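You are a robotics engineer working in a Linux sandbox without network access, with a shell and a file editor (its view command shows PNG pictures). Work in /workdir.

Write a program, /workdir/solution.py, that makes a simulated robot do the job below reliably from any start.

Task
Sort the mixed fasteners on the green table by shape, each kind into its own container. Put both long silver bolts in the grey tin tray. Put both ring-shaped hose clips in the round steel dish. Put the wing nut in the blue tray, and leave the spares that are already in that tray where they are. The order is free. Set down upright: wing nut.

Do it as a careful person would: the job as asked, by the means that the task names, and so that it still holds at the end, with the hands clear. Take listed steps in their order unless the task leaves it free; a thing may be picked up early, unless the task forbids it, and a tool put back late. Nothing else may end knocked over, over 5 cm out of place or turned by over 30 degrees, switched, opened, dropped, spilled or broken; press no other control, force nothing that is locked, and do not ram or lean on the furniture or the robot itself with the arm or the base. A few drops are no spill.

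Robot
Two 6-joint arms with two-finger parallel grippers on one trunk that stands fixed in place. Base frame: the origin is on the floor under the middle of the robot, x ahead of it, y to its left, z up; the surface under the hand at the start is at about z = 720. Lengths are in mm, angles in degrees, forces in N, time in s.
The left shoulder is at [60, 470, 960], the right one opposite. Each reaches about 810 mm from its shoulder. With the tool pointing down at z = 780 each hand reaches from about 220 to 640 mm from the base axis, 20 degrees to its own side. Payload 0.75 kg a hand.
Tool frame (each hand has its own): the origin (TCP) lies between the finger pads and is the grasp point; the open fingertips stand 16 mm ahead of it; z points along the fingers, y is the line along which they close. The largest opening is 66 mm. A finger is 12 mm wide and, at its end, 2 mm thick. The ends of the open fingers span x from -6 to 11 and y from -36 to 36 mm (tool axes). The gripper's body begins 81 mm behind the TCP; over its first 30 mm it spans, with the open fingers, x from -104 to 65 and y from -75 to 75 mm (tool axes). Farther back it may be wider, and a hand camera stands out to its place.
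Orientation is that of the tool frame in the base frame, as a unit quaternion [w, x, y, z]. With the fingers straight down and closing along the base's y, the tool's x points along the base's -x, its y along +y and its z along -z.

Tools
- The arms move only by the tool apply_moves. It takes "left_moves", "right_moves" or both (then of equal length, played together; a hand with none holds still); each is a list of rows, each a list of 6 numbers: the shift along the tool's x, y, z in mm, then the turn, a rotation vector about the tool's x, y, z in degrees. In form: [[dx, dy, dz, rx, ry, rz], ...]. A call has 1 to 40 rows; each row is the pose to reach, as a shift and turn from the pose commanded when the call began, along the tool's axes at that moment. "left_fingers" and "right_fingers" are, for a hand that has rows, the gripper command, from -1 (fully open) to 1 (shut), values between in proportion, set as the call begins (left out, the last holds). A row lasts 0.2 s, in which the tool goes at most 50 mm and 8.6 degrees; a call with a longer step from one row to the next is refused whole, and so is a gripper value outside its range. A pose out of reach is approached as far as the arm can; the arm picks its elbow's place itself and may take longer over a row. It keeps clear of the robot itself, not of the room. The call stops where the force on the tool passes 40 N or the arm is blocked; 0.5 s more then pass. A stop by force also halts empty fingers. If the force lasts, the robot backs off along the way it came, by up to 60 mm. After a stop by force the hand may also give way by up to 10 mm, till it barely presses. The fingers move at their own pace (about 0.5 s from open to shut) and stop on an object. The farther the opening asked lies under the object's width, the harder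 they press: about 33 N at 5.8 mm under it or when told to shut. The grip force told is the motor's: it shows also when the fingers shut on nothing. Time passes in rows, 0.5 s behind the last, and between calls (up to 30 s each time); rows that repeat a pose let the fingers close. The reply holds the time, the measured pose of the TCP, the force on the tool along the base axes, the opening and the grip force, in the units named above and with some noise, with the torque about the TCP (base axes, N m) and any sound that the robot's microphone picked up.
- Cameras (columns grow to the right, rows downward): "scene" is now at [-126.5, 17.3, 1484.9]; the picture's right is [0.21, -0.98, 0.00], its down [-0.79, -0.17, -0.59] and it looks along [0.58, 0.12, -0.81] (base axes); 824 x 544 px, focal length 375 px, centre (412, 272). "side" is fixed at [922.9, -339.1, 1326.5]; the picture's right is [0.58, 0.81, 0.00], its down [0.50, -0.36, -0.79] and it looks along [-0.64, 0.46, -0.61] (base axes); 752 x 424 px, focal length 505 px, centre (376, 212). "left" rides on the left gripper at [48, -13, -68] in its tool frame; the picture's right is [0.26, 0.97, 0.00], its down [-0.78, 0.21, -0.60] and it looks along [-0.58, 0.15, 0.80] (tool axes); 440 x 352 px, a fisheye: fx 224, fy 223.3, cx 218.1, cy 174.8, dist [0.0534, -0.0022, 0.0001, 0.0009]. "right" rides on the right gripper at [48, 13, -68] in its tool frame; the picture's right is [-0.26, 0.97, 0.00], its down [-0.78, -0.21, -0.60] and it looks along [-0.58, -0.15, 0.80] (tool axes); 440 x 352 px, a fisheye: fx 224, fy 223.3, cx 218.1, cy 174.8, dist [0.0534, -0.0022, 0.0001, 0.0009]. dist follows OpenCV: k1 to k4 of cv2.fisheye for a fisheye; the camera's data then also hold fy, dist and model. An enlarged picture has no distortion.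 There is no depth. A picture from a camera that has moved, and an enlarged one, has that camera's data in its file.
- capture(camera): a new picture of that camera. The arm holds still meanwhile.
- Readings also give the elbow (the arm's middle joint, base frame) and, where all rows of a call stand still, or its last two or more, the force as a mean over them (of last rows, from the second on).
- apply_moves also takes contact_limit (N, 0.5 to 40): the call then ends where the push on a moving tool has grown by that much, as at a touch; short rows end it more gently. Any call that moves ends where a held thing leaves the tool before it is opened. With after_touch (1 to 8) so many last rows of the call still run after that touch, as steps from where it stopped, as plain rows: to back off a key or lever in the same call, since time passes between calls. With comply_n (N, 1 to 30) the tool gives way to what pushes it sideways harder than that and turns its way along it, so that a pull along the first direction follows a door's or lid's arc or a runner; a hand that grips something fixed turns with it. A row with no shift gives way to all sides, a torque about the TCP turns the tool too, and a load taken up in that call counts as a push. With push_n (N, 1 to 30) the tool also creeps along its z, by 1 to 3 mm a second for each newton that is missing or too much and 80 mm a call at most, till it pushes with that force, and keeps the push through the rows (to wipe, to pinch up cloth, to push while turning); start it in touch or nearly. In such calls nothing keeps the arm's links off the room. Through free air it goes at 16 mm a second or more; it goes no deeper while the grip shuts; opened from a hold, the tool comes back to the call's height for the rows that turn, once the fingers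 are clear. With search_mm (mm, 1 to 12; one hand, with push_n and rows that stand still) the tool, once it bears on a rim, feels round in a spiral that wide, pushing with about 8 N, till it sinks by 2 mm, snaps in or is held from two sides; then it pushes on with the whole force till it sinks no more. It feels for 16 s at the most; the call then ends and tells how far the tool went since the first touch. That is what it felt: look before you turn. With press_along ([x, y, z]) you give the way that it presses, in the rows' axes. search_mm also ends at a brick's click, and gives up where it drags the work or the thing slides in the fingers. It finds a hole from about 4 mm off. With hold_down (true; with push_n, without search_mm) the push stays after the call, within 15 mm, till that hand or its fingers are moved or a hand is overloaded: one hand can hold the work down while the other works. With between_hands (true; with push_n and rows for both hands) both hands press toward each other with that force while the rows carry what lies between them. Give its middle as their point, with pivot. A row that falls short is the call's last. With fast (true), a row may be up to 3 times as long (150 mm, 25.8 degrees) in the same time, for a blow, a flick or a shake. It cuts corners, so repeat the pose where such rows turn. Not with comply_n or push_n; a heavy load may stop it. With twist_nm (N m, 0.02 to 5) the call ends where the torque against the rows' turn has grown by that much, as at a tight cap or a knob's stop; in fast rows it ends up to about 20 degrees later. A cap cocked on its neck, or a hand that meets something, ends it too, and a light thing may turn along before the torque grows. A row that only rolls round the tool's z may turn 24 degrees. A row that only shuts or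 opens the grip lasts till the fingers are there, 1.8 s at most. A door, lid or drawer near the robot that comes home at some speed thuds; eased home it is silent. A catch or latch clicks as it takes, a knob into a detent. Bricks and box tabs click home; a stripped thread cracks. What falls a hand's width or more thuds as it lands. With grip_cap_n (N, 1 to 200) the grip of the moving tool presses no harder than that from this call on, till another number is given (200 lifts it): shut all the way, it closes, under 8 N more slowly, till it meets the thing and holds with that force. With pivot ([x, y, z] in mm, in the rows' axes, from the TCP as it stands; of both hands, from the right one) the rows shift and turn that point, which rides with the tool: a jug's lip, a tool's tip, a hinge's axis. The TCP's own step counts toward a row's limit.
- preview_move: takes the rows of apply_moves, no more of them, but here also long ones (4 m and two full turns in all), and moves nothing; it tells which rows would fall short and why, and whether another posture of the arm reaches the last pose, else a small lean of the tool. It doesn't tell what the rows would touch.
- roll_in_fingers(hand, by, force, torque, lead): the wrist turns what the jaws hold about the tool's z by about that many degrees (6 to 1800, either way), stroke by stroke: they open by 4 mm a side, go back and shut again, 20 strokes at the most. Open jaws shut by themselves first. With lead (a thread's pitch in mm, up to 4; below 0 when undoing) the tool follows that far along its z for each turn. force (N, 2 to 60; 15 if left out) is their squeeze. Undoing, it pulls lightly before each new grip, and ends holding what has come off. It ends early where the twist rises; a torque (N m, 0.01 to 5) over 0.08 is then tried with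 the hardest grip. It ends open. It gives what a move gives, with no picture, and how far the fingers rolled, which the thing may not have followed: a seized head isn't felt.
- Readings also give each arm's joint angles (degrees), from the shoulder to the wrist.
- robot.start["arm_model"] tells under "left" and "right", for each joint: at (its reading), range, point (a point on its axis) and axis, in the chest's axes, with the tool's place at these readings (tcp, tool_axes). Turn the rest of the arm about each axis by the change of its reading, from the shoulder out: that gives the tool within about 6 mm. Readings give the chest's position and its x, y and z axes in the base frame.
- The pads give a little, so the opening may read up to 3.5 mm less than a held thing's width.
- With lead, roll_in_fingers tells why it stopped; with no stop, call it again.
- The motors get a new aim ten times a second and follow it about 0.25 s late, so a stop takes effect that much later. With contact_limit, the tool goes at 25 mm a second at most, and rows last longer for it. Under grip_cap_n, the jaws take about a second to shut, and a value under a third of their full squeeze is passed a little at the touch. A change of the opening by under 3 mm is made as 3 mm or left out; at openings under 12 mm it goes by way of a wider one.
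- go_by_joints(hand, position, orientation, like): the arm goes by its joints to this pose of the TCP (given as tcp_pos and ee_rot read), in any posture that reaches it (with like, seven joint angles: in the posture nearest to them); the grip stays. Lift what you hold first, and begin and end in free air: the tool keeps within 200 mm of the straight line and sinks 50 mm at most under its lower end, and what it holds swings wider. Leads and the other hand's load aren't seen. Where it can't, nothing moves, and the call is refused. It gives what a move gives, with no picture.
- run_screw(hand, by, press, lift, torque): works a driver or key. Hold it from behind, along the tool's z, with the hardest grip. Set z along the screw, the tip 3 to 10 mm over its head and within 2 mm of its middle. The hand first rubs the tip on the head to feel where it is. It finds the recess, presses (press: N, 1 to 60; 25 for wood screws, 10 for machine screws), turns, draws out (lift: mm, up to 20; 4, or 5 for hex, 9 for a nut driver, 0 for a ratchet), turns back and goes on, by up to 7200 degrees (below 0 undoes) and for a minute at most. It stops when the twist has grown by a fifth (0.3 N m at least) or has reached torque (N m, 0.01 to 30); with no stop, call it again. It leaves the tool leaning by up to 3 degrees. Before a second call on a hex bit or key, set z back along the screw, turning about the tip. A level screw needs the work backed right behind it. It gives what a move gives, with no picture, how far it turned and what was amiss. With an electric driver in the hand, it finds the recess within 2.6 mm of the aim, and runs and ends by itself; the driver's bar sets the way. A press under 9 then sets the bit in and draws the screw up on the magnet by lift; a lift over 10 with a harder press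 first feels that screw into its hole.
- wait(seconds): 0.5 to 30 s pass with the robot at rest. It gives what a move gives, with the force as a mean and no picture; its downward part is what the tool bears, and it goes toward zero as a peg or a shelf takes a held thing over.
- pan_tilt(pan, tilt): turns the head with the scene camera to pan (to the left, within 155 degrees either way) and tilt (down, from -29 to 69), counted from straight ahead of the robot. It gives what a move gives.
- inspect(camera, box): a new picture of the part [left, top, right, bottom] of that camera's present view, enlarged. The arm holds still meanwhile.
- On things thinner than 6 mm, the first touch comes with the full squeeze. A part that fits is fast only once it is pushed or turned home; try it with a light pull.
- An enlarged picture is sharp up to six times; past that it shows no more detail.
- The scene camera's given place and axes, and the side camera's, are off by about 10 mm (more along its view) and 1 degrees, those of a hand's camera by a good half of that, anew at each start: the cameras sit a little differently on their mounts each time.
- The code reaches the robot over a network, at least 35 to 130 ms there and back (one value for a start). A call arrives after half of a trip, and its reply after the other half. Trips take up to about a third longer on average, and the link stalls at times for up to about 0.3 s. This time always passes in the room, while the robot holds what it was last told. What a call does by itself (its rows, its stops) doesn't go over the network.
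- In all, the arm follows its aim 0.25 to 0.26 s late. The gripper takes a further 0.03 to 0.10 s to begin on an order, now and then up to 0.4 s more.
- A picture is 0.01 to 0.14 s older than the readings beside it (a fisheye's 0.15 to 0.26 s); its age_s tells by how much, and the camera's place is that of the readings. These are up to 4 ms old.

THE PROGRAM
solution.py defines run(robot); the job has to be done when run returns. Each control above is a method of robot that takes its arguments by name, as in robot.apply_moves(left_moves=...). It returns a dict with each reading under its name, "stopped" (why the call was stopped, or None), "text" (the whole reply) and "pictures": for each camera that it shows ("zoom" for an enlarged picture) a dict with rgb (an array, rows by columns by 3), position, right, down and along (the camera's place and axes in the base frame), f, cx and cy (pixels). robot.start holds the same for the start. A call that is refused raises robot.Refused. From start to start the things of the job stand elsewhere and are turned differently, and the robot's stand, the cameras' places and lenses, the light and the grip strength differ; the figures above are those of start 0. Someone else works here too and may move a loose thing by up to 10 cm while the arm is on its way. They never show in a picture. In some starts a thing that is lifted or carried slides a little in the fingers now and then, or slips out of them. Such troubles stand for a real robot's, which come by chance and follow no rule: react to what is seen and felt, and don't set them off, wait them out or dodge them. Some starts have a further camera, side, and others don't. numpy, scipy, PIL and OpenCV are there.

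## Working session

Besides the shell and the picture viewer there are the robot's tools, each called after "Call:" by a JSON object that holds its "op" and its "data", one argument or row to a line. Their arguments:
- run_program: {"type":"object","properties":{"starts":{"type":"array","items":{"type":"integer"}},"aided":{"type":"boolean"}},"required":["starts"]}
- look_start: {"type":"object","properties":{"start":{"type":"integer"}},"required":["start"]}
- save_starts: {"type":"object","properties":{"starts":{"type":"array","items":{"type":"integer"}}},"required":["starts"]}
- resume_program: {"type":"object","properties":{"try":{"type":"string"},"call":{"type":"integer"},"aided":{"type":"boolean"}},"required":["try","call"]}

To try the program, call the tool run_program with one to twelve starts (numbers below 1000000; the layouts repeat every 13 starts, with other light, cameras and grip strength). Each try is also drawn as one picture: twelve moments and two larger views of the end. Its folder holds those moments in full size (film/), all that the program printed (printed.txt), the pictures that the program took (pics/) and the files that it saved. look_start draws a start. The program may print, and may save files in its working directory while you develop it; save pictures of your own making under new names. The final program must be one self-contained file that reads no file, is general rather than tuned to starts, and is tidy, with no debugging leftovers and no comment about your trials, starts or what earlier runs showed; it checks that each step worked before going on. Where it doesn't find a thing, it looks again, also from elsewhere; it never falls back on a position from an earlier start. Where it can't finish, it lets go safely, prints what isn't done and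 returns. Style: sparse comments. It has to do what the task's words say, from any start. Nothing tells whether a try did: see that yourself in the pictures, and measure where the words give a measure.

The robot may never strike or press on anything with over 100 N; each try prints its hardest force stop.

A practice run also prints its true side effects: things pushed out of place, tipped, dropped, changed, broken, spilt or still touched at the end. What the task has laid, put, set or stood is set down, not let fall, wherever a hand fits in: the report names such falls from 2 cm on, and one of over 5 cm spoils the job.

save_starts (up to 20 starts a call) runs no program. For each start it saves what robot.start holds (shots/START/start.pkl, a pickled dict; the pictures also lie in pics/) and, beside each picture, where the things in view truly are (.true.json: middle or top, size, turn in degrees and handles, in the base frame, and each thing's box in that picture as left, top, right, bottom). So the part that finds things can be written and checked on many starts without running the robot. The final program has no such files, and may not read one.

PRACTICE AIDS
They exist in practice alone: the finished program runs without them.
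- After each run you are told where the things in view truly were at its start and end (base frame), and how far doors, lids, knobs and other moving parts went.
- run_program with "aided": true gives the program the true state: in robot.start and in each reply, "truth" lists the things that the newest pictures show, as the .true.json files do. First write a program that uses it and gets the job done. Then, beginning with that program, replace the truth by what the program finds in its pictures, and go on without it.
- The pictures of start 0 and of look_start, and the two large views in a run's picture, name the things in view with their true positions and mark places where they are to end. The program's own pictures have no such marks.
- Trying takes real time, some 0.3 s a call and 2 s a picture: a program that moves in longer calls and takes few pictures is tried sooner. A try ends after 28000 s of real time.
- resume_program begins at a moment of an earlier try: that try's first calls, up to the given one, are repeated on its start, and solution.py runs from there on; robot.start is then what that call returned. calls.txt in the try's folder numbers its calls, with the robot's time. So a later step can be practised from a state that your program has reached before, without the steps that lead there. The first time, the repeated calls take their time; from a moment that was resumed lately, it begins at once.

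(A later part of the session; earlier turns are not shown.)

```bash
cd /workdir; cat > /tmp/lay.py <<'E'
import json,pickle,glob,numpy as np
for s in range(20):
    d=pickle.load(open(f'shots/{s}/start.pkl','rb'))
    T={}
    for f in glob.glob(f'shots/{s}/pics/*.true.json'):
        for t in json.load(open(f))['things']:
            T[(t['name'],tuple(t['centre']))]=t
    print('==',s,list(d['pictures']),d['left_tcp_pos'],d['right_tcp_pos'],d['head pan, tilt'],d['pictures']['scene']['position'],d['pictures']['scene']['f'],d['chest position'], d['pictures']['scene']['rgb'].shape, d['pictures']['left']['rgb'].shape)
    for k,t in sorted(T.items()):
        print('   ',t['name'],t['centre'],t.get('size'),t.get('yaw'),t.get('tilt'),t.get('foot_top_z'))
E
python3 /tmp/lay.py
```

```text
== 0 ['scene', 'right', 'left', 'side'] [438.0, 340.0, 1044.9] [346.2, -72.6, 970.8] [12.2, 53.8] [-126.5   17.3 1484.9] 375.3 [-0.0, 0.1, 959.9] (544, 824, 3) (352, 440, 3)
    black test probe [625.0, 385.0, 725.0] [110.0, 12.0, 11.0] -180.0 1 [719.0, 731.0]
    blown glass fuse [595.0, -150.0, 723.0] [30.0, 6.0, 6.0] 55.0 8 [720.0, 727.0]
    blue spares tray [624.0, 133.0, 731.0] [170.0, 120.0, 22.0] -114.0 0 [720.0, 742.0]
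    bolt [330.0, 65.0, 729.0] [58.0, 20.0, 17.0] -72.0 0 [720.0, 737.0]
    bolt [470.0, 35.0, 729.0] [58.0, 20.0, 17.0] 180.0 0 [720.0, 737.0]
    clear glass fuse [565.0, -190.0, 723.0] [30.0, 6.0, 6.0] 110.0 8 [720.0, 727.0]
    copper wire reel [653.0, -47.0, 744.0] [70.0, 70.0, 48.0] 100.0 0 [720.0, 768.0]
    hose clip [304.0, 246.0, 726.0] [42.0, 49.0, 12.0] -118.0 0 [720.0, 732.0]
    hose clip [460.0, 100.0, 726.0] [42.0, 49.0, 12.0] 65.0 0 [720.0, 732.0]
    multimeter dial [618.0, 485.0, 751.0] None None None None
    pink multimeter [615.0, 485.0, 738.0] [74.0, 136.0, 36.0] 90.0 0 [720.0, 756.0]
    spare fibre washer [589.0, 261.0, 720.0] [35.0, 27.0, 1.0] -106.0 0 [720.0, 721.0]
    spark plug [582.0, -68.0, 728.0] [64.0, 18.0, 16.0] 160.0 0 [720.0, 736.0]
    steel parts dish [433.0, 237.0, 741.0] [150.0, 146.0, 42.0] 89.0 0 [720.0, 762.0]
    tin scrap tray [449.0, -108.0, 731.0] [130.0, 90.0, 22.0] -15.0 0 [720.0, 742.0]
    wing nut [265.0, 62.0, 730.0] [38.0, 12.0, 19.0] -146.0 0 [720.0, 739.0]
== 1 ['scene', 'right', 'left', 'side'] [346.6, 69.6, 989.3] [445.7, -287.7, 956.6] [9.3, 50.2] [-121.6   14.  1490.2] 421.2 [-0.1, -0.2, 959.8] (544, 824, 3) (352, 440, 3)
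    blown glass fuse [595.0, -250.0, 723.0] [30.0, 6.0, 6.0] 55.0 8 [720.0, 727.0]
    blue spares tray [605.0, 27.0, 731.0] [170.0, 120.0, 22.0] -86.0 0 [720.0, 742.0]
    bolt [359.0, -246.0, 729.0] [58.0, 20.0, 17.0] -166.0 0 [720.0, 737.0]
    bolt [367.0, -151.0, 729.0] [58.0, 20.0, 17.0] -76.0 0 [720.0, 737.0]
    clear glass fuse [565.0, -290.0, 723.0] [30.0, 6.0, 6.0] 110.0 8 [720.0, 727.0]
    copper wire reel [653.0, -147.0, 744.0] [70.0, 70.0, 48.0] 100.0 0 [720.0, 768.0]
    flux pot lid [685.0, -205.0, 723.0] [51.0, 49.0, 7.0] 90.0 0 [720.0, 727.0]
    hose clip [277.0, -7.0, 726.0] [42.0, 49.0, 12.0] -46.0 0 [720.0, 732.0]
    hose clip [354.0, 40.0, 726.0] [42.0, 49.0, 12.0] -84.0 0 [720.0, 732.0]
    insulating tape [645.0, -265.0, 729.0] [62.0, 62.0, 19.0] 90.0 0 [720.0, 739.0]
    pliers [582.0, -418.0, 728.0] [173.0, 40.0, 16.0] 102.0 1 [718.0, 737.0]
    solder reel [650.0, -330.0, 733.0] [54.0, 54.0, 26.0] 120.0 0 [720.0, 746.0]
    spark plug [582.0, -168.0, 728.0] [64.0, 18.0, 16.0] 160.0 0 [720.0, 736.0]
    steel parts dish [346.0, 198.0, 741.0] [150.0, 146.0, 42.0] 170.0 0 [720.0, 762.0]
    tin scrap tray [463.0, -186.0, 731.0] [130.0, 90.0, 22.0] -86.0 0 [720.0, 742.0]
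    wing nut [406.0, -30.0, 730.0] [38.0, 12.0, 19.0] -117.0 0 [720.0, 739.0]
== 2 ['scene', 'right', 'left', 'side'] [368.5, 283.2, 1022.0] [341.6, -93.4, 1023.2] [-1.1, 43.5] [-113.6   -1.9 1500.8] 323.7 [-0.1, -0.0, 959.8] (544, 824, 3) (352, 440, 3)
    black test probe [625.0, 385.0, 725.0] [110.0, 12.0, 11.0] -180.0 1 [719.0, 731.0]
    blown glass fuse [595.0, -150.0, 723.0] [30.0, 6.0, 6.0] 55.0 8 [720.0, 727.0]
    blue spare coil [567.0, 25.0, 733.0] [38.0, 36.0, 22.0] 98.0 0 [722.0, 744.0]
    blue spares tray [595.0, 80.0, 731.0] [170.0, 120.0, 22.0] 90.0 0 [720.0, 742.0]
    bolt [273.0, 27.0, 729.0] [58.0, 20.0, 17.0] -110.0 0 [720.0, 737.0]
    bolt [490.0, 24.0, 729.0] [58.0, 20.0, 17.0] -7.0 0 [720.0, 737.0]
    clear glass fuse [565.0, -190.0, 723.0] [30.0, 6.0, 6.0] 110.0 8 [720.0, 727.0]
    copper wire reel [653.0, -47.0, 744.0] [70.0, 70.0, 48.0] 100.0 0 [720.0, 768.0]
    hose clip [353.0, 278.0, 726.0] [42.0, 49.0, 12.0] 75.0 0 [720.0, 732.0]
    hose clip [429.0, 141.0, 726.0] [42.0, 49.0, 12.0] 91.0 0 [720.0, 732.0]
    multimeter dial [618.0, 485.0, 751.0] None None None None
    spark plug [582.0, -68.0, 728.0] [64.0, 18.0, 16.0] 160.0 0 [720.0, 736.0]
    steel parts dish [526.0, 259.0, 744.0] [150.0, 146.0, 42.0] -7.0 4 [717.0, 771.0]
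    tin scrap tray [388.0, -118.0, 731.0] [130.0, 90.0, 22.0] -164.0 0 [720.0, 742.0]
    wing nut [324.0, 36.0, 730.0] [38.0, 12.0, 19.0] -179.0 0 [720.0, 739.0]
    yellow spare coil [567.0, 78.0, 733.0] [38.0, 36.0, 22.0] 84.0 0 [722.0, 744.0]
== 3 ['scene', 'right', 'left', 'side'] [329.5, 129.7, 1028.9] [353.6, -223.4, 1055.6] [14.4, 57.1] [-131.4   19.4 1480.3] 337.5 [-0.0, 0.1, 959.9] (544, 824, 3) (352, 440, 3)
    blown glass fuse [545.0, -250.0, 723.0] [30.0, 6.0, 6.0] 55.0 8 [720.0, 727.0]
    blue spare coil [541.0, 0.0, 733.0] [38.0, 36.0, 22.0] 19.0 0 [722.0, 744.0]
    blue spares tray [601.0, -17.0, 731.0] [170.0, 120.0, 22.0] 11.0 0 [720.0, 742.0]
    bolt [268.0, -183.0, 729.0] [58.0, 20.0, 17.0] -136.0 0 [720.0, 737.0]
    bolt [397.0, -50.0, 729.0] [58.0, 20.0, 17.0] -20.0 0 [720.0, 737.0]
    clear glass fuse [515.0, -290.0, 723.0] [30.0, 6.0, 6.0] 110.0 8 [720.0, 727.0]
    copper wire reel [603.0, -147.0, 744.0] [70.0, 70.0, 48.0] 100.0 0 [720.0, 768.0]
    hose clip [280.0, 1.0, 726.0] [42.0, 49.0, 12.0] 13.0 0 [720.0, 732.0]
    hose clip [300.0, 161.0, 726.0] [42.0, 49.0, 12.0] 141.0 0 [720.0, 732.0]
    insulating tape [595.0, -265.0, 729.0] [62.0, 62.0, 19.0] 90.0 0 [720.0, 739.0]
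    solder reel [600.0, -330.0, 733.0] [54.0, 54.0, 26.0] 120.0 0 [720.0, 746.0]
    spark plug [532.0, -167.0, 728.0] [64.0, 18.0, 16.0] 160.0 0 [720.0, 736.0]
    steel parts dish [435.0, 169.0, 741.0] [150.0, 146.0, 42.0] 167.0 0 [720.0, 762.0]
    tin scrap tray [429.0, -291.0, 731.0] [130.0, 90.0, 22.0] 92.0 0 [720.0, 742.0]
    wing nut [234.0, -110.0, 730.0] [38.0, 12.0, 19.0] -5.0 0 [720.0, 739.0]
    yellow spare coil [594.0, 11.0, 733.0] [38.0, 36.0, 22.0] 5.0 0 [722.0, 744.0]
== 4 ['scene', 'right', 'left', 'side'] [374.7, 185.9, 985.6] [403.9, -108.1, 963.0] [8.7, 50.9] [-122.3   13.  1489.2] 353.1 [0.2, -0.1, 959.9] (544, 824, 3) (352, 440, 3)
    blown glass fuse [545.0, -150.0, 723.0] [30.0, 6.0, 6.0] 55.0 8 [720.0, 727.0]
    blue spare coil [532.0, 100.0, 733.0] [38.0, 36.0, 22.0] 18.0 0 [722.0, 744.0]
    blue spares tray [592.0, 82.0, 731.0] [170.0, 120.0, 22.0] 10.0 0 [720.0, 742.0]
    bolt [230.0, -33.0, 729.0] [58.0, 20.0, 17.0] 87.0 0 [720.0, 737.0]
    bolt [398.0, -45.0, 729.0] [58.0, 20.0, 17.0] 129.0 0 [720.0, 737.0]
    clear glass fuse [515.0, -190.0, 723.0] [30.0, 6.0, 6.0] 110.0 8 [720.0, 727.0]
    copper wire reel [603.0, -47.0, 744.0] [70.0, 70.0, 48.0] 100.0 0 [720.0, 768.0]
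    hose clip [300.0, 168.0, 726.0] [42.0, 49.0, 12.0] -100.0 0 [720.0, 732.0]
    hose clip [391.0, 49.0, 726.0] [42.0, 49.0, 12.0] -52.0 0 [720.0, 732.0]
    insulating tape [595.0, -165.0, 729.0] [62.0, 62.0, 19.0] 90.0 0 [720.0, 739.0]
    solder reel [600.0, -230.0, 733.0] [54.0, 54.0, 26.0] 120.0 0 [720.0, 746.0]
    spare fibre washer [544.0, 40.0, 722.0] [35.0, 27.0, 1.0] 15.0 0 [722.0, 723.0]
    spark plug [532.0, -68.0, 728.0] [64.0, 18.0, 16.0] 160.0 0 [720.0, 736.0]
    steel parts dish [359.0, 308.0, 741.0] [150.0, 146.0, 42.0] -65.0 0 [720.0, 762.0]
    tin scrap tray [354.0, -166.0, 731.0] [130.0, 90.0, 22.0] 76.0 0 [720.0, 742.0]
    wing nut [451.0, 113.0, 730.0] [38.0, 12.0, 19.0] -85.0 0 [720.0, 739.0]
== 5 ['scene', 'right', 'left', 'side'] [369.3, 195.9, 962.1] [326.9, -136.0, 1035.9] [10.3, 60.6] [-134.8   13.1 1475.7] 317.9 [-0.1, 0.1, 960.0] (544, 824, 3) (352, 440, 3)
    black test probe [575.0, 335.0, 725.0] [110.0, 12.0, 11.0] -180.0 1 [719.0, 731.0]
    blue spare coil [633.0, 106.0, 734.0] [38.0, 36.0, 22.0] -112.0 1 [723.0, 746.0]
    blue spares tray [580.0, 72.0, 732.0] [170.0, 120.0, 22.0] -120.0 1 [720.0, 744.0]
    bolt [219.0, -11.0, 729.0] [58.0, 20.0, 17.0] 92.0 0 [720.0, 737.0]
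    bolt [439.0, -32.0, 729.0] [58.0, 20.0, 17.0] -32.0 0 [720.0, 737.0]
    clear glass fuse [515.0, -240.0, 723.0] [30.0, 6.0, 6.0] 110.0 8 [720.0, 727.0]
    hose clip [318.0, 101.0, 726.0] [42.0, 49.0, 12.0] -93.0 0 [720.0, 732.0]
    hose clip [409.0, 132.0, 726.0] [42.0, 49.0, 12.0] -104.0 0 [720.0, 732.0]
    multimeter dial [568.0, 435.0, 751.0] None None None None
    pink multimeter [565.0, 435.0, 738.0] [74.0, 136.0, 36.0] 90.0 0 [720.0, 756.0]
    spare fibre washer [558.0, 95.0, 724.0] [35.0, 27.0, 1.0] -127.0 1 [723.0, 724.0]
    spark plug [532.0, -118.0, 728.0] [64.0, 18.0, 16.0] 160.0 0 [720.0, 736.0]
    steel parts dish [385.0, 259.0, 741.0] [150.0, 146.0, 42.0] -6.0 0 [720.0, 762.0]
    tin scrap tray [339.0, -226.0, 731.0] [130.0, 90.0, 22.0] 138.0 0 [720.0, 742.0]
    wing nut [341.0, -38.0, 730.0] [38.0, 12.0, 19.0] 34.0 0 [720.0, 739.0]
    yellow spare coil [605.0, 59.0, 734.0] [38.0, 36.0, 22.0] -126.0 1 [723.0, 745.0]
== 6 ['scene', 'right', 'left', 'side'] [379.9, 258.5, 983.8] [328.2, -133.1, 1049.6] [2.0, 45.1] [-115.2    3.2 1498.2] 361.8 [0.1, -0.0, 960.0] (544, 824, 3) (352, 440, 3)
    black test probe [575.0, 335.0, 725.0] [110.0, 12.0, 11.0] -180.0 1 [719.0, 731.0]
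    blown glass fuse [545.0, -200.0, 723.0] [30.0, 6.0, 6.0] 55.0 8 [720.0, 727.0]
    blue spares tray [616.0, 86.0, 731.0] [170.0, 120.0, 22.0] 131.0 0 [720.0, 742.0]
    bolt [320.0, -180.0, 729.0] [58.0, 20.0, 17.0] 0.0 0 [720.0, 737.0]
    bolt [333.0, 27.0, 729.0] [58.0, 20.0, 17.0] -37.0 0 [720.0, 737.0]
    clear glass fuse [515.0, -240.0, 723.0] [30.0, 6.0, 6.0] 110.0 8 [720.0, 727.0]
    hose clip [297.0, 248.0, 726.0] [42.0, 49.0, 12.0] 92.0 0 [720.0, 732.0]
    hose clip [412.0, 43.0, 726.0] [42.0, 49.0, 12.0] 144.0 0 [720.0, 732.0]
    multimeter dial [568.0, 435.0, 751.0] None None None None
    pink multimeter [565.0, 435.0, 738.0] [74.0, 136.0, 36.0] 90.0 0 [720.0, 756.0]
    spare fibre washer [645.0, 100.0, 722.0] [35.0, 27.0, 1.0] 124.0 0 [722.0, 723.0]
    spark plug [532.0, -118.0, 728.0] [64.0, 18.0, 16.0] 160.0 0 [720.0, 736.0]
    steel parts dish [418.0, 265.0, 741.0] [150.0, 146.0, 42.0] 177.0 0 [720.0, 762.0]
    tin scrap tray [430.0, -130.0, 731.0] [130.0, 90.0, 22.0] 90.0 0 [720.0, 742.0]
    wing nut [359.0, -28.0, 730.0] [38.0, 12.0, 19.0] -6.0 0 [720.0, 739.0]
    yellow spare coil [596.0, 67.0, 733.0] [38.0, 36.0, 22.0] 125.0 0 [722.0, 744.0]
== 7 ['scene', 'right', 'left', 'side'] [400.9, 307.7, 982.0] [344.3, -82.2, 986.0] [5.5, 52.0] [-123.     8.2 1487.5] 384.7 [0.1, -0.2, 960.0] (544, 824, 3) (352, 440, 3)
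    black test probe [575.0, 385.0, 725.0] [110.0, 12.0, 11.0] -180.0 1 [719.0, 731.0]
    blown glass fuse [545.0, -150.0, 723.0] [30.0, 6.0, 6.0] 55.0 8 [720.0, 727.0]
    blue spares tray [635.0, 113.0, 731.0] [170.0, 120.0, 22.0] -122.0 0 [720.0, 742.0]
    bolt [255.0, -123.0, 729.0] [58.0, 20.0, 17.0] -86.0 0 [720.0, 737.0]
    bolt [292.0, -42.0, 729.0] [58.0, 20.0, 17.0] -107.0 0 [720.0, 737.0]
    clear glass fuse [515.0, -190.0, 723.0] [30.0, 6.0, 6.0] 110.0 8 [720.0, 727.0]
    copper wire reel [603.0, -47.0, 744.0] [70.0, 70.0, 48.0] 100.0 0 [720.0, 768.0]
    hose clip [271.0, 66.0, 726.0] [42.0, 49.0, 12.0] -10.0 0 [720.0, 732.0]
    hose clip [390.0, 116.0, 726.0] [42.0, 49.0, 12.0] -179.0 0 [720.0, 732.0]
    insulating tape [595.0, -165.0, 729.0] [62.0, 62.0, 19.0] 90.0 0 [720.0, 739.0]
    multimeter dial [568.0, 485.0, 751.0] None None None None
    pink multimeter [565.0, 485.0, 738.0] [74.0, 136.0, 36.0] 90.0 0 [720.0, 756.0]
    spark plug [532.0, -68.0, 728.0] [64.0, 18.0, 16.0] 160.0 0 [720.0, 736.0]
    steel parts dish [368.0, 367.0, 741.0] [150.0, 146.0, 42.0] -140.0 0 [720.0, 762.0]
    tin scrap tray [399.0, -158.0, 731.0] [130.0, 90.0, 22.0] -55.0 0 [720.0, 742.0]
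    wing nut [396.0, 174.0, 730.0] [38.0, 12.0, 19.0] 125.0 0 [720.0, 739.0]
== 8 ['scene', 'right', 'left', 'side'] [393.4, 140.6, 969.5] [330.8, -126.5, 1032.6] [16.4, 61.6] [-137.9   20.3 1474.4] 362.8 [-0.1, 0.2, 960.1] (544, 824, 3) (352, 440, 3)
    black test probe [575.0, 335.0, 725.0] [110.0, 12.0, 11.0] -180.0 1 [719.0, 731.0]
    blown glass fuse [545.0, -200.0, 723.0] [30.0, 6.0, 6.0] 55.0 8 [720.0, 727.0]
    blue spare coil [573.0, -5.0, 733.0] [38.0, 36.0, 22.0] 102.0 0 [722.0, 744.0]
    blue spares tray [597.0, 52.0, 731.0] [170.0, 120.0, 22.0] 94.0 0 [720.0, 742.0]
    bolt [319.0, -143.0, 729.0] [58.0, 20.0, 17.0] 82.0 0 [720.0, 737.0]
    bolt [420.0, -15.0, 729.0] [58.0, 20.0, 17.0] 180.0 0 [720.0, 737.0]
    clear glass fuse [515.0, -240.0, 723.0] [30.0, 6.0, 6.0] 110.0 8 [720.0, 727.0]
    hose clip [338.0, 75.0, 726.0] [42.0, 49.0, 12.0] -149.0 0 [720.0, 732.0]
    hose clip [423.0, 41.0, 726.0] [42.0, 49.0, 12.0] 91.0 0 [720.0, 732.0]
    spare fibre washer [629.0, 45.0, 722.0] [35.0, 27.0, 1.0] 87.0 0 [722.0, 723.0]
    spare fibre washer [634.0, 0.0, 722.0] [35.0, 27.0, 1.0] 99.0 0 [722.0, 723.0]
    spark plug [532.0, -118.0, 728.0] [64.0, 18.0, 16.0] 160.0 0 [720.0, 736.0]
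    steel parts dish [398.0, 229.0, 741.0] [150.0, 146.0, 42.0] -108.0 0 [720.0, 762.0]
    tin scrap tray [429.0, -202.0, 731.0] [130.0, 90.0, 22.0] -177.0 0 [720.0, 742.0]
    wing nut [246.0, 25.0, 730.0] [38.0, 12.0, 19.0] -30.0 0 [720.0, 739.0]
    yellow spare coil [569.0, 48.0, 733.0] [38.0, 36.0, 22.0] 88.0 0 [722.0, 744.0]
== 9 ['scene', 'right', 'left', 'side'] [410.4, 299.5, 1061.2] [285.4, -47.1, 955.6] [20.4, 47.1] [-122.8   31.3 1495.1] 318.5 [-0.0, 0.0, 959.9] (544, 824, 3) (352, 440, 3)
    black test probe [625.0, 385.0, 725.0] [110.0, 12.0, 11.0] -180.0 1 [719.0, 731.0]
    blown glass fuse [595.0, -150.0, 723.0] [30.0, 6.0, 6.0] 55.0 8 [720.0, 727.0]
    blue spare coil [665.0, 233.0, 733.0] [38.0, 36.0, 22.0] -70.0 0 [722.0, 744.0]
    blue spares tray [650.0, 173.0, 731.0] [170.0, 120.0, 22.0] -77.0 0 [720.0, 742.0]
    bolt [330.0, -25.0, 729.0] [58.0, 20.0, 17.0] -177.0 0 [720.0, 737.0]
    bolt [506.0, -51.0, 729.0] [58.0, 20.0, 17.0] 95.0 0 [720.0, 737.0]
    clear glass fuse [565.0, -190.0, 723.0] [30.0, 6.0, 6.0] 110.0 8 [720.0, 727.0]
    copper wire reel [653.0, -47.0, 744.0] [70.0, 70.0, 48.0] 100.0 0 [720.0, 768.0]
    hose clip [373.0, 123.0, 726.0] [42.0, 49.0, 12.0] 0.0 0 [720.0, 732.0]
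    hose clip [483.0, 127.0, 726.0] [42.0, 49.0, 12.0] 130.0 0 [720.0, 732.0]
    multimeter dial [618.0, 485.0, 751.0] None None None None
    spare fibre washer [602.0, 224.0, 722.0] [35.0, 27.0, 1.0] -90.0 0 [722.0, 723.0]
    spark plug [582.0, -68.0, 728.0] [64.0, 18.0, 16.0] 160.0 0 [720.0, 736.0]
    steel parts dish [428.0, 287.0, 741.0] [150.0, 146.0, 42.0] -1.0 0 [720.0, 762.0]
    tin scrap tray [388.0, -162.0, 731.0] [130.0, 90.0, 22.0] -75.0 0 [720.0, 742.0]
    wing nut [266.0, 157.0, 730.0] [38.0, 12.0, 19.0] -11.0 0 [720.0, 739.0]
== 10 ['scene', 'right', 'left', 'side'] [367.9, 197.7, 981.4] [344.2, -81.9, 970.0] [7.2, 59.3] [-132.5    9.5 1477.4] 393.3 [0.1, -0.2, 960.0] (544, 824, 3) (352, 440, 3)
    black test probe [575.0, 335.0, 725.0] [110.0, 12.0, 11.0] -180.0 1 [719.0, 731.0]
    blown glass fuse [545.0, -200.0, 723.0] [30.0, 6.0, 6.0] 55.0 8 [720.0, 727.0]
    blue spares tray [628.0, 78.0, 731.0] [170.0, 120.0, 22.0] -139.0 0 [720.0, 742.0]
    bolt [229.0, -95.0, 729.0] [58.0, 20.0, 17.0] 70.0 0 [720.0, 737.0]
    bolt [433.0, -75.0, 729.0] [58.0, 20.0, 17.0] -77.0 0 [720.0, 737.0]
    clear glass fuse [515.0, -240.0, 723.0] [30.0, 6.0, 6.0] 110.0 8 [720.0, 727.0]
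    copper wire reel [603.0, -97.0, 744.0] [70.0, 70.0, 48.0] 100.0 0 [720.0, 768.0]
    hose clip [290.0, 39.0, 726.0] [42.0, 49.0, 12.0] -173.0 0 [720.0, 732.0]
    hose clip [383.0, 167.0, 726.0] [42.0, 49.0, 12.0] -105.0 0 [720.0, 732.0]
    insulating tape [595.0, -215.0, 729.0] [62.0, 62.0, 19.0] 90.0 0 [720.0, 739.0]
    spare fibre washer [406.0, 26.0, 720.0] [35.0, 27.0, 1.0] 20.0 0 [720.0, 721.0]
    spare fibre washer [614.0, 107.0, 722.0] [35.0, 27.0, 1.0] -146.0 0 [722.0, 723.0]
    spark plug [532.0, -118.0, 728.0] [64.0, 18.0, 16.0] 160.0 0 [720.0, 736.0]
    steel parts dish [378.0, 296.0, 741.0] [150.0, 146.0, 42.0] 77.0 0 [720.0, 762.0]
    tin scrap tray [355.0, -216.0, 731.0] [130.0, 90.0, 22.0] -125.0 0 [720.0, 742.0]
    wing nut [259.0, 123.0, 730.0] [38.0, 12.0, 19.0] -13.0 0 [720.0, 739.0]
== 11 ['scene', 'right', 'left', 'side'] [435.0, 320.6, 1016.5] [351.2, -42.9, 978.1] [10.8, 59.5] [-133.5   14.1 1477.1] 315.7 [-0.1, -0.0, 960.1] (544, 824, 3) (352, 440, 3)
    black test probe [625.0, 385.0, 725.0] [110.0, 12.0, 11.0] -180.0 1 [719.0, 731.0]
    blown glass fuse [595.0, -150.0, 723.0] [30.0, 6.0, 6.0] 55.0 8 [720.0, 727.0]
    blue spares tray [662.0, 150.0, 731.0] [170.0, 120.0, 22.0] 176.0 0 [720.0, 742.0]
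    bolt [271.0, -87.0, 729.0] [58.0, 20.0, 17.0] -179.0 0 [720.0, 737.0]
    bolt [454.0, 44.0, 729.0] [58.0, 20.0, 17.0] 15.0 0 [720.0, 737.0]
    clear glass fuse [565.0, -190.0, 723.0] [30.0, 6.0, 6.0] 110.0 8 [720.0, 727.0]
    copper wire reel [653.0, -47.0, 744.0] [70.0, 70.0, 48.0] 100.0 0 [720.0, 768.0]
    hose clip [293.0, 91.0, 726.0] [42.0, 49.0, 12.0] 153.0 0 [720.0, 732.0]
    hose clip [428.0, 100.0, 726.0] [42.0, 49.0, 12.0] 96.0 0 [720.0, 732.0]
    insulating tape [645.0, -165.0, 729.0] [62.0, 62.0, 19.0] 90.0 0 [720.0, 739.0]
    multimeter dial [618.0, 485.0, 751.0] None None None None
    pink multimeter [615.0, 485.0, 738.0] [74.0, 136.0, 36.0] 90.0 0 [720.0, 756.0]
    spark plug [582.0, -68.0, 728.0] [64.0, 18.0, 16.0] 160.0 0 [720.0, 736.0]
    steel parts dish [448.0, 303.0, 741.0] [150.0, 146.0, 42.0] -171.0 0 [720.0, 762.0]
    tin scrap tray [433.0, -146.0, 731.0] [130.0, 90.0, 22.0] 40.0 0 [720.0, 742.0]
    wing nut [395.0, 191.0, 730.0] [38.0, 12.0, 19.0] -29.0 0 [720.0, 739.0]
== 12 ['scene', 'right', 'left', 'side'] [389.7, 224.0, 981.0] [399.9, -121.3, 964.9] [24.8, 59.0] [-138.4   31.8 1477.8] 307.6 [-0.0, -0.2, 960.0] (544, 824, 3) (352, 440, 3)
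    blown glass fuse [595.0, -150.0, 723.0] [30.0, 6.0, 6.0] 55.0 8 [720.0, 727.0]
    blue spare coil [591.0, 140.0, 733.0] [38.0, 36.0, 22.0] 17.0 0 [722.0, 744.0]
    blue spares tray [651.0, 121.0, 731.0] [170.0, 120.0, 22.0] 9.0 0 [720.0, 742.0]
    bolt [322.0, -114.0, 729.0] [58.0, 20.0, 17.0] -87.0 0 [720.0, 737.0]
    bolt [400.0, -81.0, 729.0] [58.0, 20.0, 17.0] -172.0 0 [720.0, 737.0]
    clear glass fuse [565.0, -190.0, 723.0] [30.0, 6.0, 6.0] 110.0 8 [720.0, 727.0]
    copper wire reel [653.0, -47.0, 744.0] [70.0, 70.0, 48.0] 100.0 0 [720.0, 768.0]
    hose clip [293.0, 122.0, 726.0] [42.0, 49.0, 12.0] -32.0 0 [720.0, 732.0]
    hose clip [376.0, 120.0, 726.0] [42.0, 49.0, 12.0] 180.0 0 [720.0, 732.0]
    insulating tape [645.0, -165.0, 729.0] [62.0, 62.0, 19.0] 90.0 0 [720.0, 739.0]
    solder reel [650.0, -230.0, 733.0] [54.0, 54.0, 26.0] 120.0 0 [720.0, 746.0]
    spark plug [582.0, -68.0, 728.0] [64.0, 18.0, 16.0] 160.0 0 [720.0, 736.0]
    steel parts dish [382.0, 288.0, 741.0] [150.0, 146.0, 42.0] -133.0 0 [720.0, 762.0]
    tin scrap tray [426.0, -183.0, 731.0] [130.0, 90.0, 22.0] 101.0 0 [720.0, 742.0]
    wing nut [420.0, 143.0, 730.0] [38.0, 12.0, 19.0] -90.0 0 [720.0, 739.0]
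    yellow spare coil [644.0, 150.0, 733.0] [38.0, 36.0, 22.0] 4.0 0 [722.0, 744.0]
== 13 ['scene', 'right', 'left', 'side'] [347.8, 299.5, 974.3] [351.5, -41.9, 1011.0] [9.3, 57.6] [-130.7   12.6 1479.6] 344.5 [-0.0, 0.1, 960.0] (544, 824, 3) (352, 440, 3)
    black test probe [625.0, 385.0, 725.0] [110.0, 12.0, 11.0] -180.0 1 [719.0, 731.0]
    blown glass fuse [595.0, -150.0, 723.0] [30.0, 6.0, 6.0] 55.0 8 [720.0, 727.0]
    blue spares tray [624.0, 133.0, 731.0] [170.0, 120.0, 22.0] -114.0 0 [720.0, 742.0]
    bolt [330.0, 65.0, 729.0] [58.0, 20.0, 17.0] -72.0 0 [720.0, 737.0]
    bolt [470.0, 35.0, 729.0] [58.0, 20.0, 17.0] 180.0 0 [720.0, 737.0]
    clear glass fuse [565.0, -190.0, 723.0] [30.0, 6.0, 6.0] 110.0 8 [720.0, 727.0]
    hose clip [304.0, 246.0, 726.0] [42.0, 49.0, 12.0] -118.0 0 [720.0, 732.0]
    hose clip [460.0, 100.0, 726.0] [42.0, 49.0, 12.0] 65.0 0 [720.0, 732.0]
    multimeter dial [618.0, 485.0, 751.0] None None None None
    pink multimeter [615.0, 485.0, 738.0] [74.0, 136.0, 36.0] 90.0 0 [720.0, 756.0]
    spare fibre washer [589.0, 261.0, 720.0] [35.0, 27.0, 1.0] -106.0 0 [720.0, 721.0]
    spare fibre washer [599.0, 153.0, 722.0] [35.0, 27.0, 1.0] -121.0 0 [722.0, 723.0]
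    spark plug [582.0, -68.0, 728.0] [64.0, 18.0, 16.0] 160.0 0 [720.0, 736.0]
    steel parts dish [433.0, 237.0, 741.0] [150.0, 146.0, 42.0] 89.0 0 [720.0, 762.0]
    tin scrap tray [449.0, -108.0, 731.0] [130.0, 90.0, 22.0] -15.0 0 [720.0, 742.0]
    wing nut [265.0, 62.0, 730.0] [38.0, 12.0, 19.0] -146.0 0 [720.0, 739.0]
== 14 ['scene', 'right', 'left', 'side'] [331.1, 125.3, 990.6] [351.1, -227.4, 988.8] [10.0, 47.4] [-118.8   15.6 1494.5] 406.5 [0.1, -0.0, 960.0] (544, 824, 3) (352, 440, 3)
    blown glass fuse [595.0, -250.0, 723.0] [30.0, 6.0, 6.0] 55.0 8 [720.0, 727.0]
    blue spares tray [605.0, 27.0, 731.0] [170.0, 120.0, 22.0] -86.0 0 [720.0, 742.0]
    bolt [359.0, -246.0, 729.0] [58.0, 20.0, 17.0] -166.0 0 [720.0, 737.0]
    bolt [367.0, -151.0, 729.0] [58.0, 20.0, 17.0] -76.0 0 [720.0, 737.0]
    clear glass fuse [565.0, -290.0, 723.0] [30.0, 6.0, 6.0] 110.0 8 [720.0, 727.0]
    copper wire reel [653.0, -147.0, 744.0] [70.0, 70.0, 48.0] 100.0 0 [720.0, 768.0]
    hose clip [277.0, -7.0, 726.0] [42.0, 49.0, 12.0] -46.0 0 [720.0, 732.0]
    hose clip [354.0, 40.0, 726.0] [42.0, 49.0, 12.0] -84.0 0 [720.0, 732.0]
    insulating tape [645.0, -265.0, 729.0] [62.0, 62.0, 19.0] 90.0 0 [720.0, 739.0]
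    spare fibre washer [569.0, 79.0, 722.0] [35.0, 27.0, 1.0] -81.0 0 [722.0, 723.0]
    spare fibre washer [574.0, 34.0, 722.0] [35.0, 27.0, 1.0] -93.0 0 [722.0, 723.0]
    spark plug [582.0, -168.0, 728.0] [64.0, 18.0, 16.0] 160.0 0 [720.0, 736.0]
    steel parts dish [346.0, 198.0, 741.0] [150.0, 146.0, 42.0] 170.0 0 [720.0, 762.0]
    tin scrap tray [463.0, -186.0, 731.0] [130.0, 90.0, 22.0] -86.0 0 [720.0, 742.0]
    wing nut [406.0, -30.0, 730.0] [38.0, 12.0, 19.0] -117.0 0 [720.0, 739.0]
    yellow spare coil [630.0, 36.0, 733.0] [38.0, 36.0, 22.0] -91.0 0 [722.0, 744.0]
== 15 ['scene', 'right', 'left', 'side'] [415.0, 308.4, 1012.3] [351.8, -35.9, 979.9] [-3.1, 55.3] [-126.7   -4.3 1482.8] 425.2 [0.1, 0.0, 960.1] (544, 824, 3) (352, 440, 3)
    black test probe [625.0, 385.0, 725.0] [110.0, 12.0, 11.0] -180.0 1 [719.0, 731.0]
    blown glass fuse [595.0, -150.0, 723.0] [30.0, 6.0, 6.0] 55.0 8 [720.0, 727.0]
    blue spare coil [567.0, 25.0, 733.0] [38.0, 36.0, 22.0] 98.0 0 [722.0, 744.0]
    blue spares tray [595.0, 80.0, 731.0] [170.0, 120.0, 22.0] 90.0 0 [720.0, 742.0]
    bolt [273.0, 27.0, 729.0] [58.0, 20.0, 17.0] -110.0 0 [720.0, 737.0]
    bolt [490.0, 24.0, 729.0] [58.0, 20.0, 17.0] -7.0 0 [720.0, 737.0]
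    clear glass fuse [565.0, -190.0, 723.0] [30.0, 6.0, 6.0] 110.0 8 [720.0, 727.0]
    copper wire reel [653.0, -47.0, 744.0] [70.0, 70.0, 48.0] 100.0 0 [720.0, 768.0]
    hose clip [353.0, 278.0, 726.0] [42.0, 49.0, 12.0] 75.0 0 [720.0, 732.0]
    hose clip [429.0, 141.0, 726.0] [42.0, 49.0, 12.0] 91.0 0 [720.0, 732.0]
    multimeter dial [618.0, 485.0, 751.0] None None None None
    spark plug [582.0, -68.0, 728.0] [64.0, 18.0, 16.0] 160.0 0 [720.0, 736.0]
    steel parts dish [526.0, 259.0, 744.0] [150.0, 146.0, 42.0] -7.0 4 [717.0, 771.0]
    tin scrap tray [388.0, -118.0, 731.0] [130.0, 90.0, 22.0] -164.0 0 [720.0, 742.0]
    wing nut [324.0, 36.0, 730.0] [38.0, 12.0, 19.0] -179.0 0 [720.0, 739.0]
    yellow spare coil [567.0, 78.0, 733.0] [38.0, 36.0, 22.0] 84.0 0 [722.0, 744.0]
== 16 ['scene', 'right', 'left', 'side'] [342.4, 90.6, 1019.6] [380.1, -263.3, 957.7] [-10.9, 53.6] [-126.1  -15.7 1485.2] 372.9 [0.1, 0.0, 959.9] (544, 824, 3) (352, 440, 3)
    blown glass fuse [545.0, -250.0, 723.0] [30.0, 6.0, 6.0] 55.0 8 [720.0, 727.0]
    blue spares tray [601.0, -17.0, 731.0] [170.0, 120.0, 22.0] 11.0 0 [720.0, 742.0]
    bolt [268.0, -183.0, 729.0] [58.0, 20.0, 17.0] -136.0 0 [720.0, 737.0]
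    bolt [397.0, -50.0, 729.0] [58.0, 20.0, 17.0] -20.0 0 [720.0, 737.0]
    clear glass fuse [515.0, -290.0, 723.0] [30.0, 6.0, 6.0] 110.0 8 [720.0, 727.0]
    copper wire reel [603.0, -147.0, 744.0] [70.0, 70.0, 48.0] 100.0 0 [720.0, 768.0]
    flux pot lid [635.0, -205.0, 723.0] [51.0, 49.0, 7.0] 90.0 0 [720.0, 727.0]
    hose clip [280.0, 1.0, 726.0] [42.0, 49.0, 12.0] 13.0 0 [720.0, 732.0]
    hose clip [300.0, 161.0, 726.0] [42.0, 49.0, 12.0] 141.0 0 [720.0, 732.0]
    insulating tape [595.0, -265.0, 729.0] [62.0, 62.0, 19.0] 90.0 0 [720.0, 739.0]
    pliers [532.0, -418.0, 728.0] [173.0, 40.0, 16.0] 102.0 1 [718.0, 737.0]
    solder reel [600.0, -330.0, 733.0] [54.0, 54.0, 26.0] 120.0 0 [720.0, 746.0]
    spark plug [532.0, -168.0, 728.0] [64.0, 18.0, 16.0] 160.0 0 [720.0, 736.0]
    steel parts dish [435.0, 169.0, 741.0] [150.0, 146.0, 42.0] 167.0 0 [720.0, 762.0]
    tin scrap tray [429.0, -291.0, 731.0] [130.0, 90.0, 22.0] 92.0 0 [720.0, 742.0]
    wing nut [234.0, -110.0, 730.0] [38.0, 12.0, 19.0] -5.0 0 [720.0, 739.0]
== 17 ['scene', 'right', 'left', 'side'] [450.5, 322.4, 1017.7] [349.1, -58.4, 974.4] [-0.5, 51.3] [-1.2180e+02 -7.0000e-01  1.4887e+03] 398.6 [0.1, 0.0, 960.0] (544, 824, 3) (352, 440, 3)
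    black test probe [575.0, 385.0, 725.0] [110.0, 12.0, 11.0] -180.0 1 [719.0, 731.0]
    blown glass fuse [545.0, -150.0, 723.0] [30.0, 6.0, 6.0] 55.0 8 [720.0, 727.0]
    blue spare coil [532.0, 100.0, 733.0] [38.0, 36.0, 22.0] 18.0 0 [722.0, 744.0]
    blue spares tray [592.0, 82.0, 731.0] [170.0, 120.0, 22.0] 10.0 0 [720.0, 742.0]
    bolt [230.0, -33.0, 729.0] [58.0, 20.0, 17.0] 87.0 0 [720.0, 737.0]
    bolt [398.0, -45.0, 729.0] [58.0, 20.0, 17.0] 129.0 0 [720.0, 737.0]
    clear glass fuse [515.0, -190.0, 723.0] [30.0, 6.0, 6.0] 110.0 8 [720.0, 727.0]
    copper wire reel [603.0, -47.0, 744.0] [70.0, 70.0, 48.0] 100.0 0 [720.0, 768.0]
    hose clip [300.0, 168.0, 726.0] [42.0, 49.0, 12.0] -100.0 0 [720.0, 732.0]
    hose clip [391.0, 49.0, 726.0] [42.0, 49.0, 12.0] -52.0 0 [720.0, 732.0]
    multimeter dial [568.0, 485.0, 751.0] None None None None
    spare fibre washer [544.0, 40.0, 722.0] [35.0, 27.0, 1.0] 15.0 0 [722.0, 723.0]
    spark plug [532.0, -68.0, 728.0] [64.0, 18.0, 16.0] 160.0 0 [720.0, 736.0]
    steel parts dish [359.0, 308.0, 741.0] [150.0, 146.0, 42.0] -65.0 0 [720.0, 762.0]
    tin scrap tray [354.0, -166.0, 731.0] [130.0, 90.0, 22.0] 76.0 0 [720.0, 742.0]
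    wing nut [451.0, 113.0, 730.0] [38.0, 12.0, 19.0] -85.0 0 [720.0, 739.0]
== 18 ['scene', 'right', 'left', 'side'] [321.6, 147.7, 1051.7] [324.6, -141.3, 1026.4] [-15.5, 63.6] [-140.4  -18.4 1472. ] 326.3 [0.0, -0.0, 960.1] (544, 824, 3) (352, 440, 3)
    blown glass fuse [545.0, -200.0, 723.0] [30.0, 6.0, 6.0] 55.0 8 [720.0, 727.0]
    blue spares tray [580.0, 72.0, 732.0] [170.0, 120.0, 22.0] -120.0 1 [720.0, 744.0]
    bolt [219.0, -11.0, 729.0] [58.0, 20.0, 17.0] 92.0 0 [720.0, 737.0]
    bolt [439.0, -32.0, 729.0] [58.0, 20.0, 17.0] -32.0 0 [720.0, 737.0]
    clear glass fuse [515.0, -240.0, 723.0] [30.0, 6.0, 6.0] 110.0 8 [720.0, 727.0]
    copper wire reel [603.0, -97.0, 744.0] [70.0, 70.0, 48.0] 100.0 0 [720.0, 768.0]
    hose clip [318.0, 101.0, 726.0] [42.0, 49.0, 12.0] -93.0 0 [720.0, 732.0]
    hose clip [409.0, 132.0, 726.0] [42.0, 49.0, 12.0] -104.0 0 [720.0, 732.0]
    insulating tape [595.0, -215.0, 729.0] [62.0, 62.0, 19.0] 90.0 0 [720.0, 739.0]
    solder reel [600.0, -280.0, 733.0] [54.0, 54.0, 26.0] 120.0 0 [720.0, 746.0]
    spare fibre washer [558.0, 95.0, 724.0] [35.0, 27.0, 1.0] -127.0 1 [723.0, 724.0]
    spark plug [532.0, -118.0, 728.0] [64.0, 18.0, 16.0] 160.0 0 [720.0, 736.0]
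    steel parts dish [385.0, 259.0, 741.0] [150.0, 146.0, 42.0] -6.0 0 [720.0, 762.0]
    tin scrap tray [339.0, -226.0, 731.0] [130.0, 90.0, 22.0] 138.0 0 [720.0, 742.0]
    wing nut [341.0, -38.0, 730.0] [38.0, 12.0, 19.0] 34.0 0 [720.0, 739.0]
    yellow spare coil [605.0, 59.0, 734.0] [38.0, 36.0, 22.0] -126.0 1 [723.0, 745.0]
== 19 ['scene', 'right', 'left', 'side'] [369.6, 196.2, 992.3] [336.8, -108.9, 1015.5] [5.6, 62.1] [-136.1    6.9 1473.8] 330.9 [0.1, -0.1, 960.0] (544, 824, 3) (352, 440, 3)
    black test probe [575.0, 335.0, 725.0] [110.0, 12.0, 11.0] -180.0 1 [719.0, 731.0]
    blown glass fuse [545.0, -200.0, 723.0] [30.0, 6.0, 6.0] 55.0 8 [720.0, 727.0]
    blue spares tray [616.0, 86.0, 731.0] [170.0, 120.0, 22.0] 131.0 0 [720.0, 742.0]
    bolt [320.0, -180.0, 729.0] [58.0, 20.0, 17.0] 0.0 0 [720.0, 737.0]
    bolt [333.0, 27.0, 729.0] [58.0, 20.0, 17.0] -37.0 0 [720.0, 737.0]
    clear glass fuse [515.0, -240.0, 723.0] [30.0, 6.0, 6.0] 110.0 8 [720.0, 727.0]
    copper wire reel [603.0, -97.0, 744.0] [70.0, 70.0, 48.0] 100.0 0 [720.0, 768.0]
    hose clip [297.0, 248.0, 726.0] [42.0, 49.0, 12.0] 92.0 0 [720.0, 732.0]
    hose clip [412.0, 43.0, 726.0] [42.0, 49.0, 12.0] 144.0 0 [720.0, 732.0]
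    multimeter dial [568.0, 435.0, 751.0] None None None None
    spare fibre washer [645.0, 100.0, 722.0] [35.0, 27.0, 1.0] 124.0 0 [722.0, 723.0]
    spark plug [532.0, -118.0, 728.0] [64.0, 18.0, 16.0] 160.0 0 [720.0, 736.0]
    steel parts dish [418.0, 265.0, 741.0] [150.0, 146.0, 42.0] 177.0 0 [720.0, 762.0]
    tin scrap tray [430.0, -130.0, 731.0] [130.0, 90.0, 22.0] 90.0 0 [720.0, 742.0]
    wing nut [359.0, -28.0, 730.0] [38.0, 12.0, 19.0] -6.0 0 [720.0, 739.0]
    yellow spare coil [596.0, 67.0, 733.0] [38.0, 36.0, 22.0] 125.0 0 [722.0, 744.0]
```

```bash
cd /workdir; mkdir -p v; cat > /tmp/mont.py <<'E'
import cv2,numpy as np,pickle
for cam,name,per,cols in (('scene','sc',4,2),('side','sd',4,2)):
  for k in range(0,16,per):
    ims=[]
    for s in range(k,k+per):
        d=pickle.load(open(f'shots/{s}/start.pkl','rb'))
        im=d['pictures'][cam]['rgb'][:,:,::-1].copy()
        cv2.putText(im,str(s),(10,30),0,1,(0,0,255),2)
        ims.append(im)
    cv2.imwrite(f'v/{name}{k}.png',np.vstack([np.hstack(ims[i:i+cols]) for i in range(0,per,cols)]))
E
python3 /tmp/mont.py
```

```text
(no output)
```

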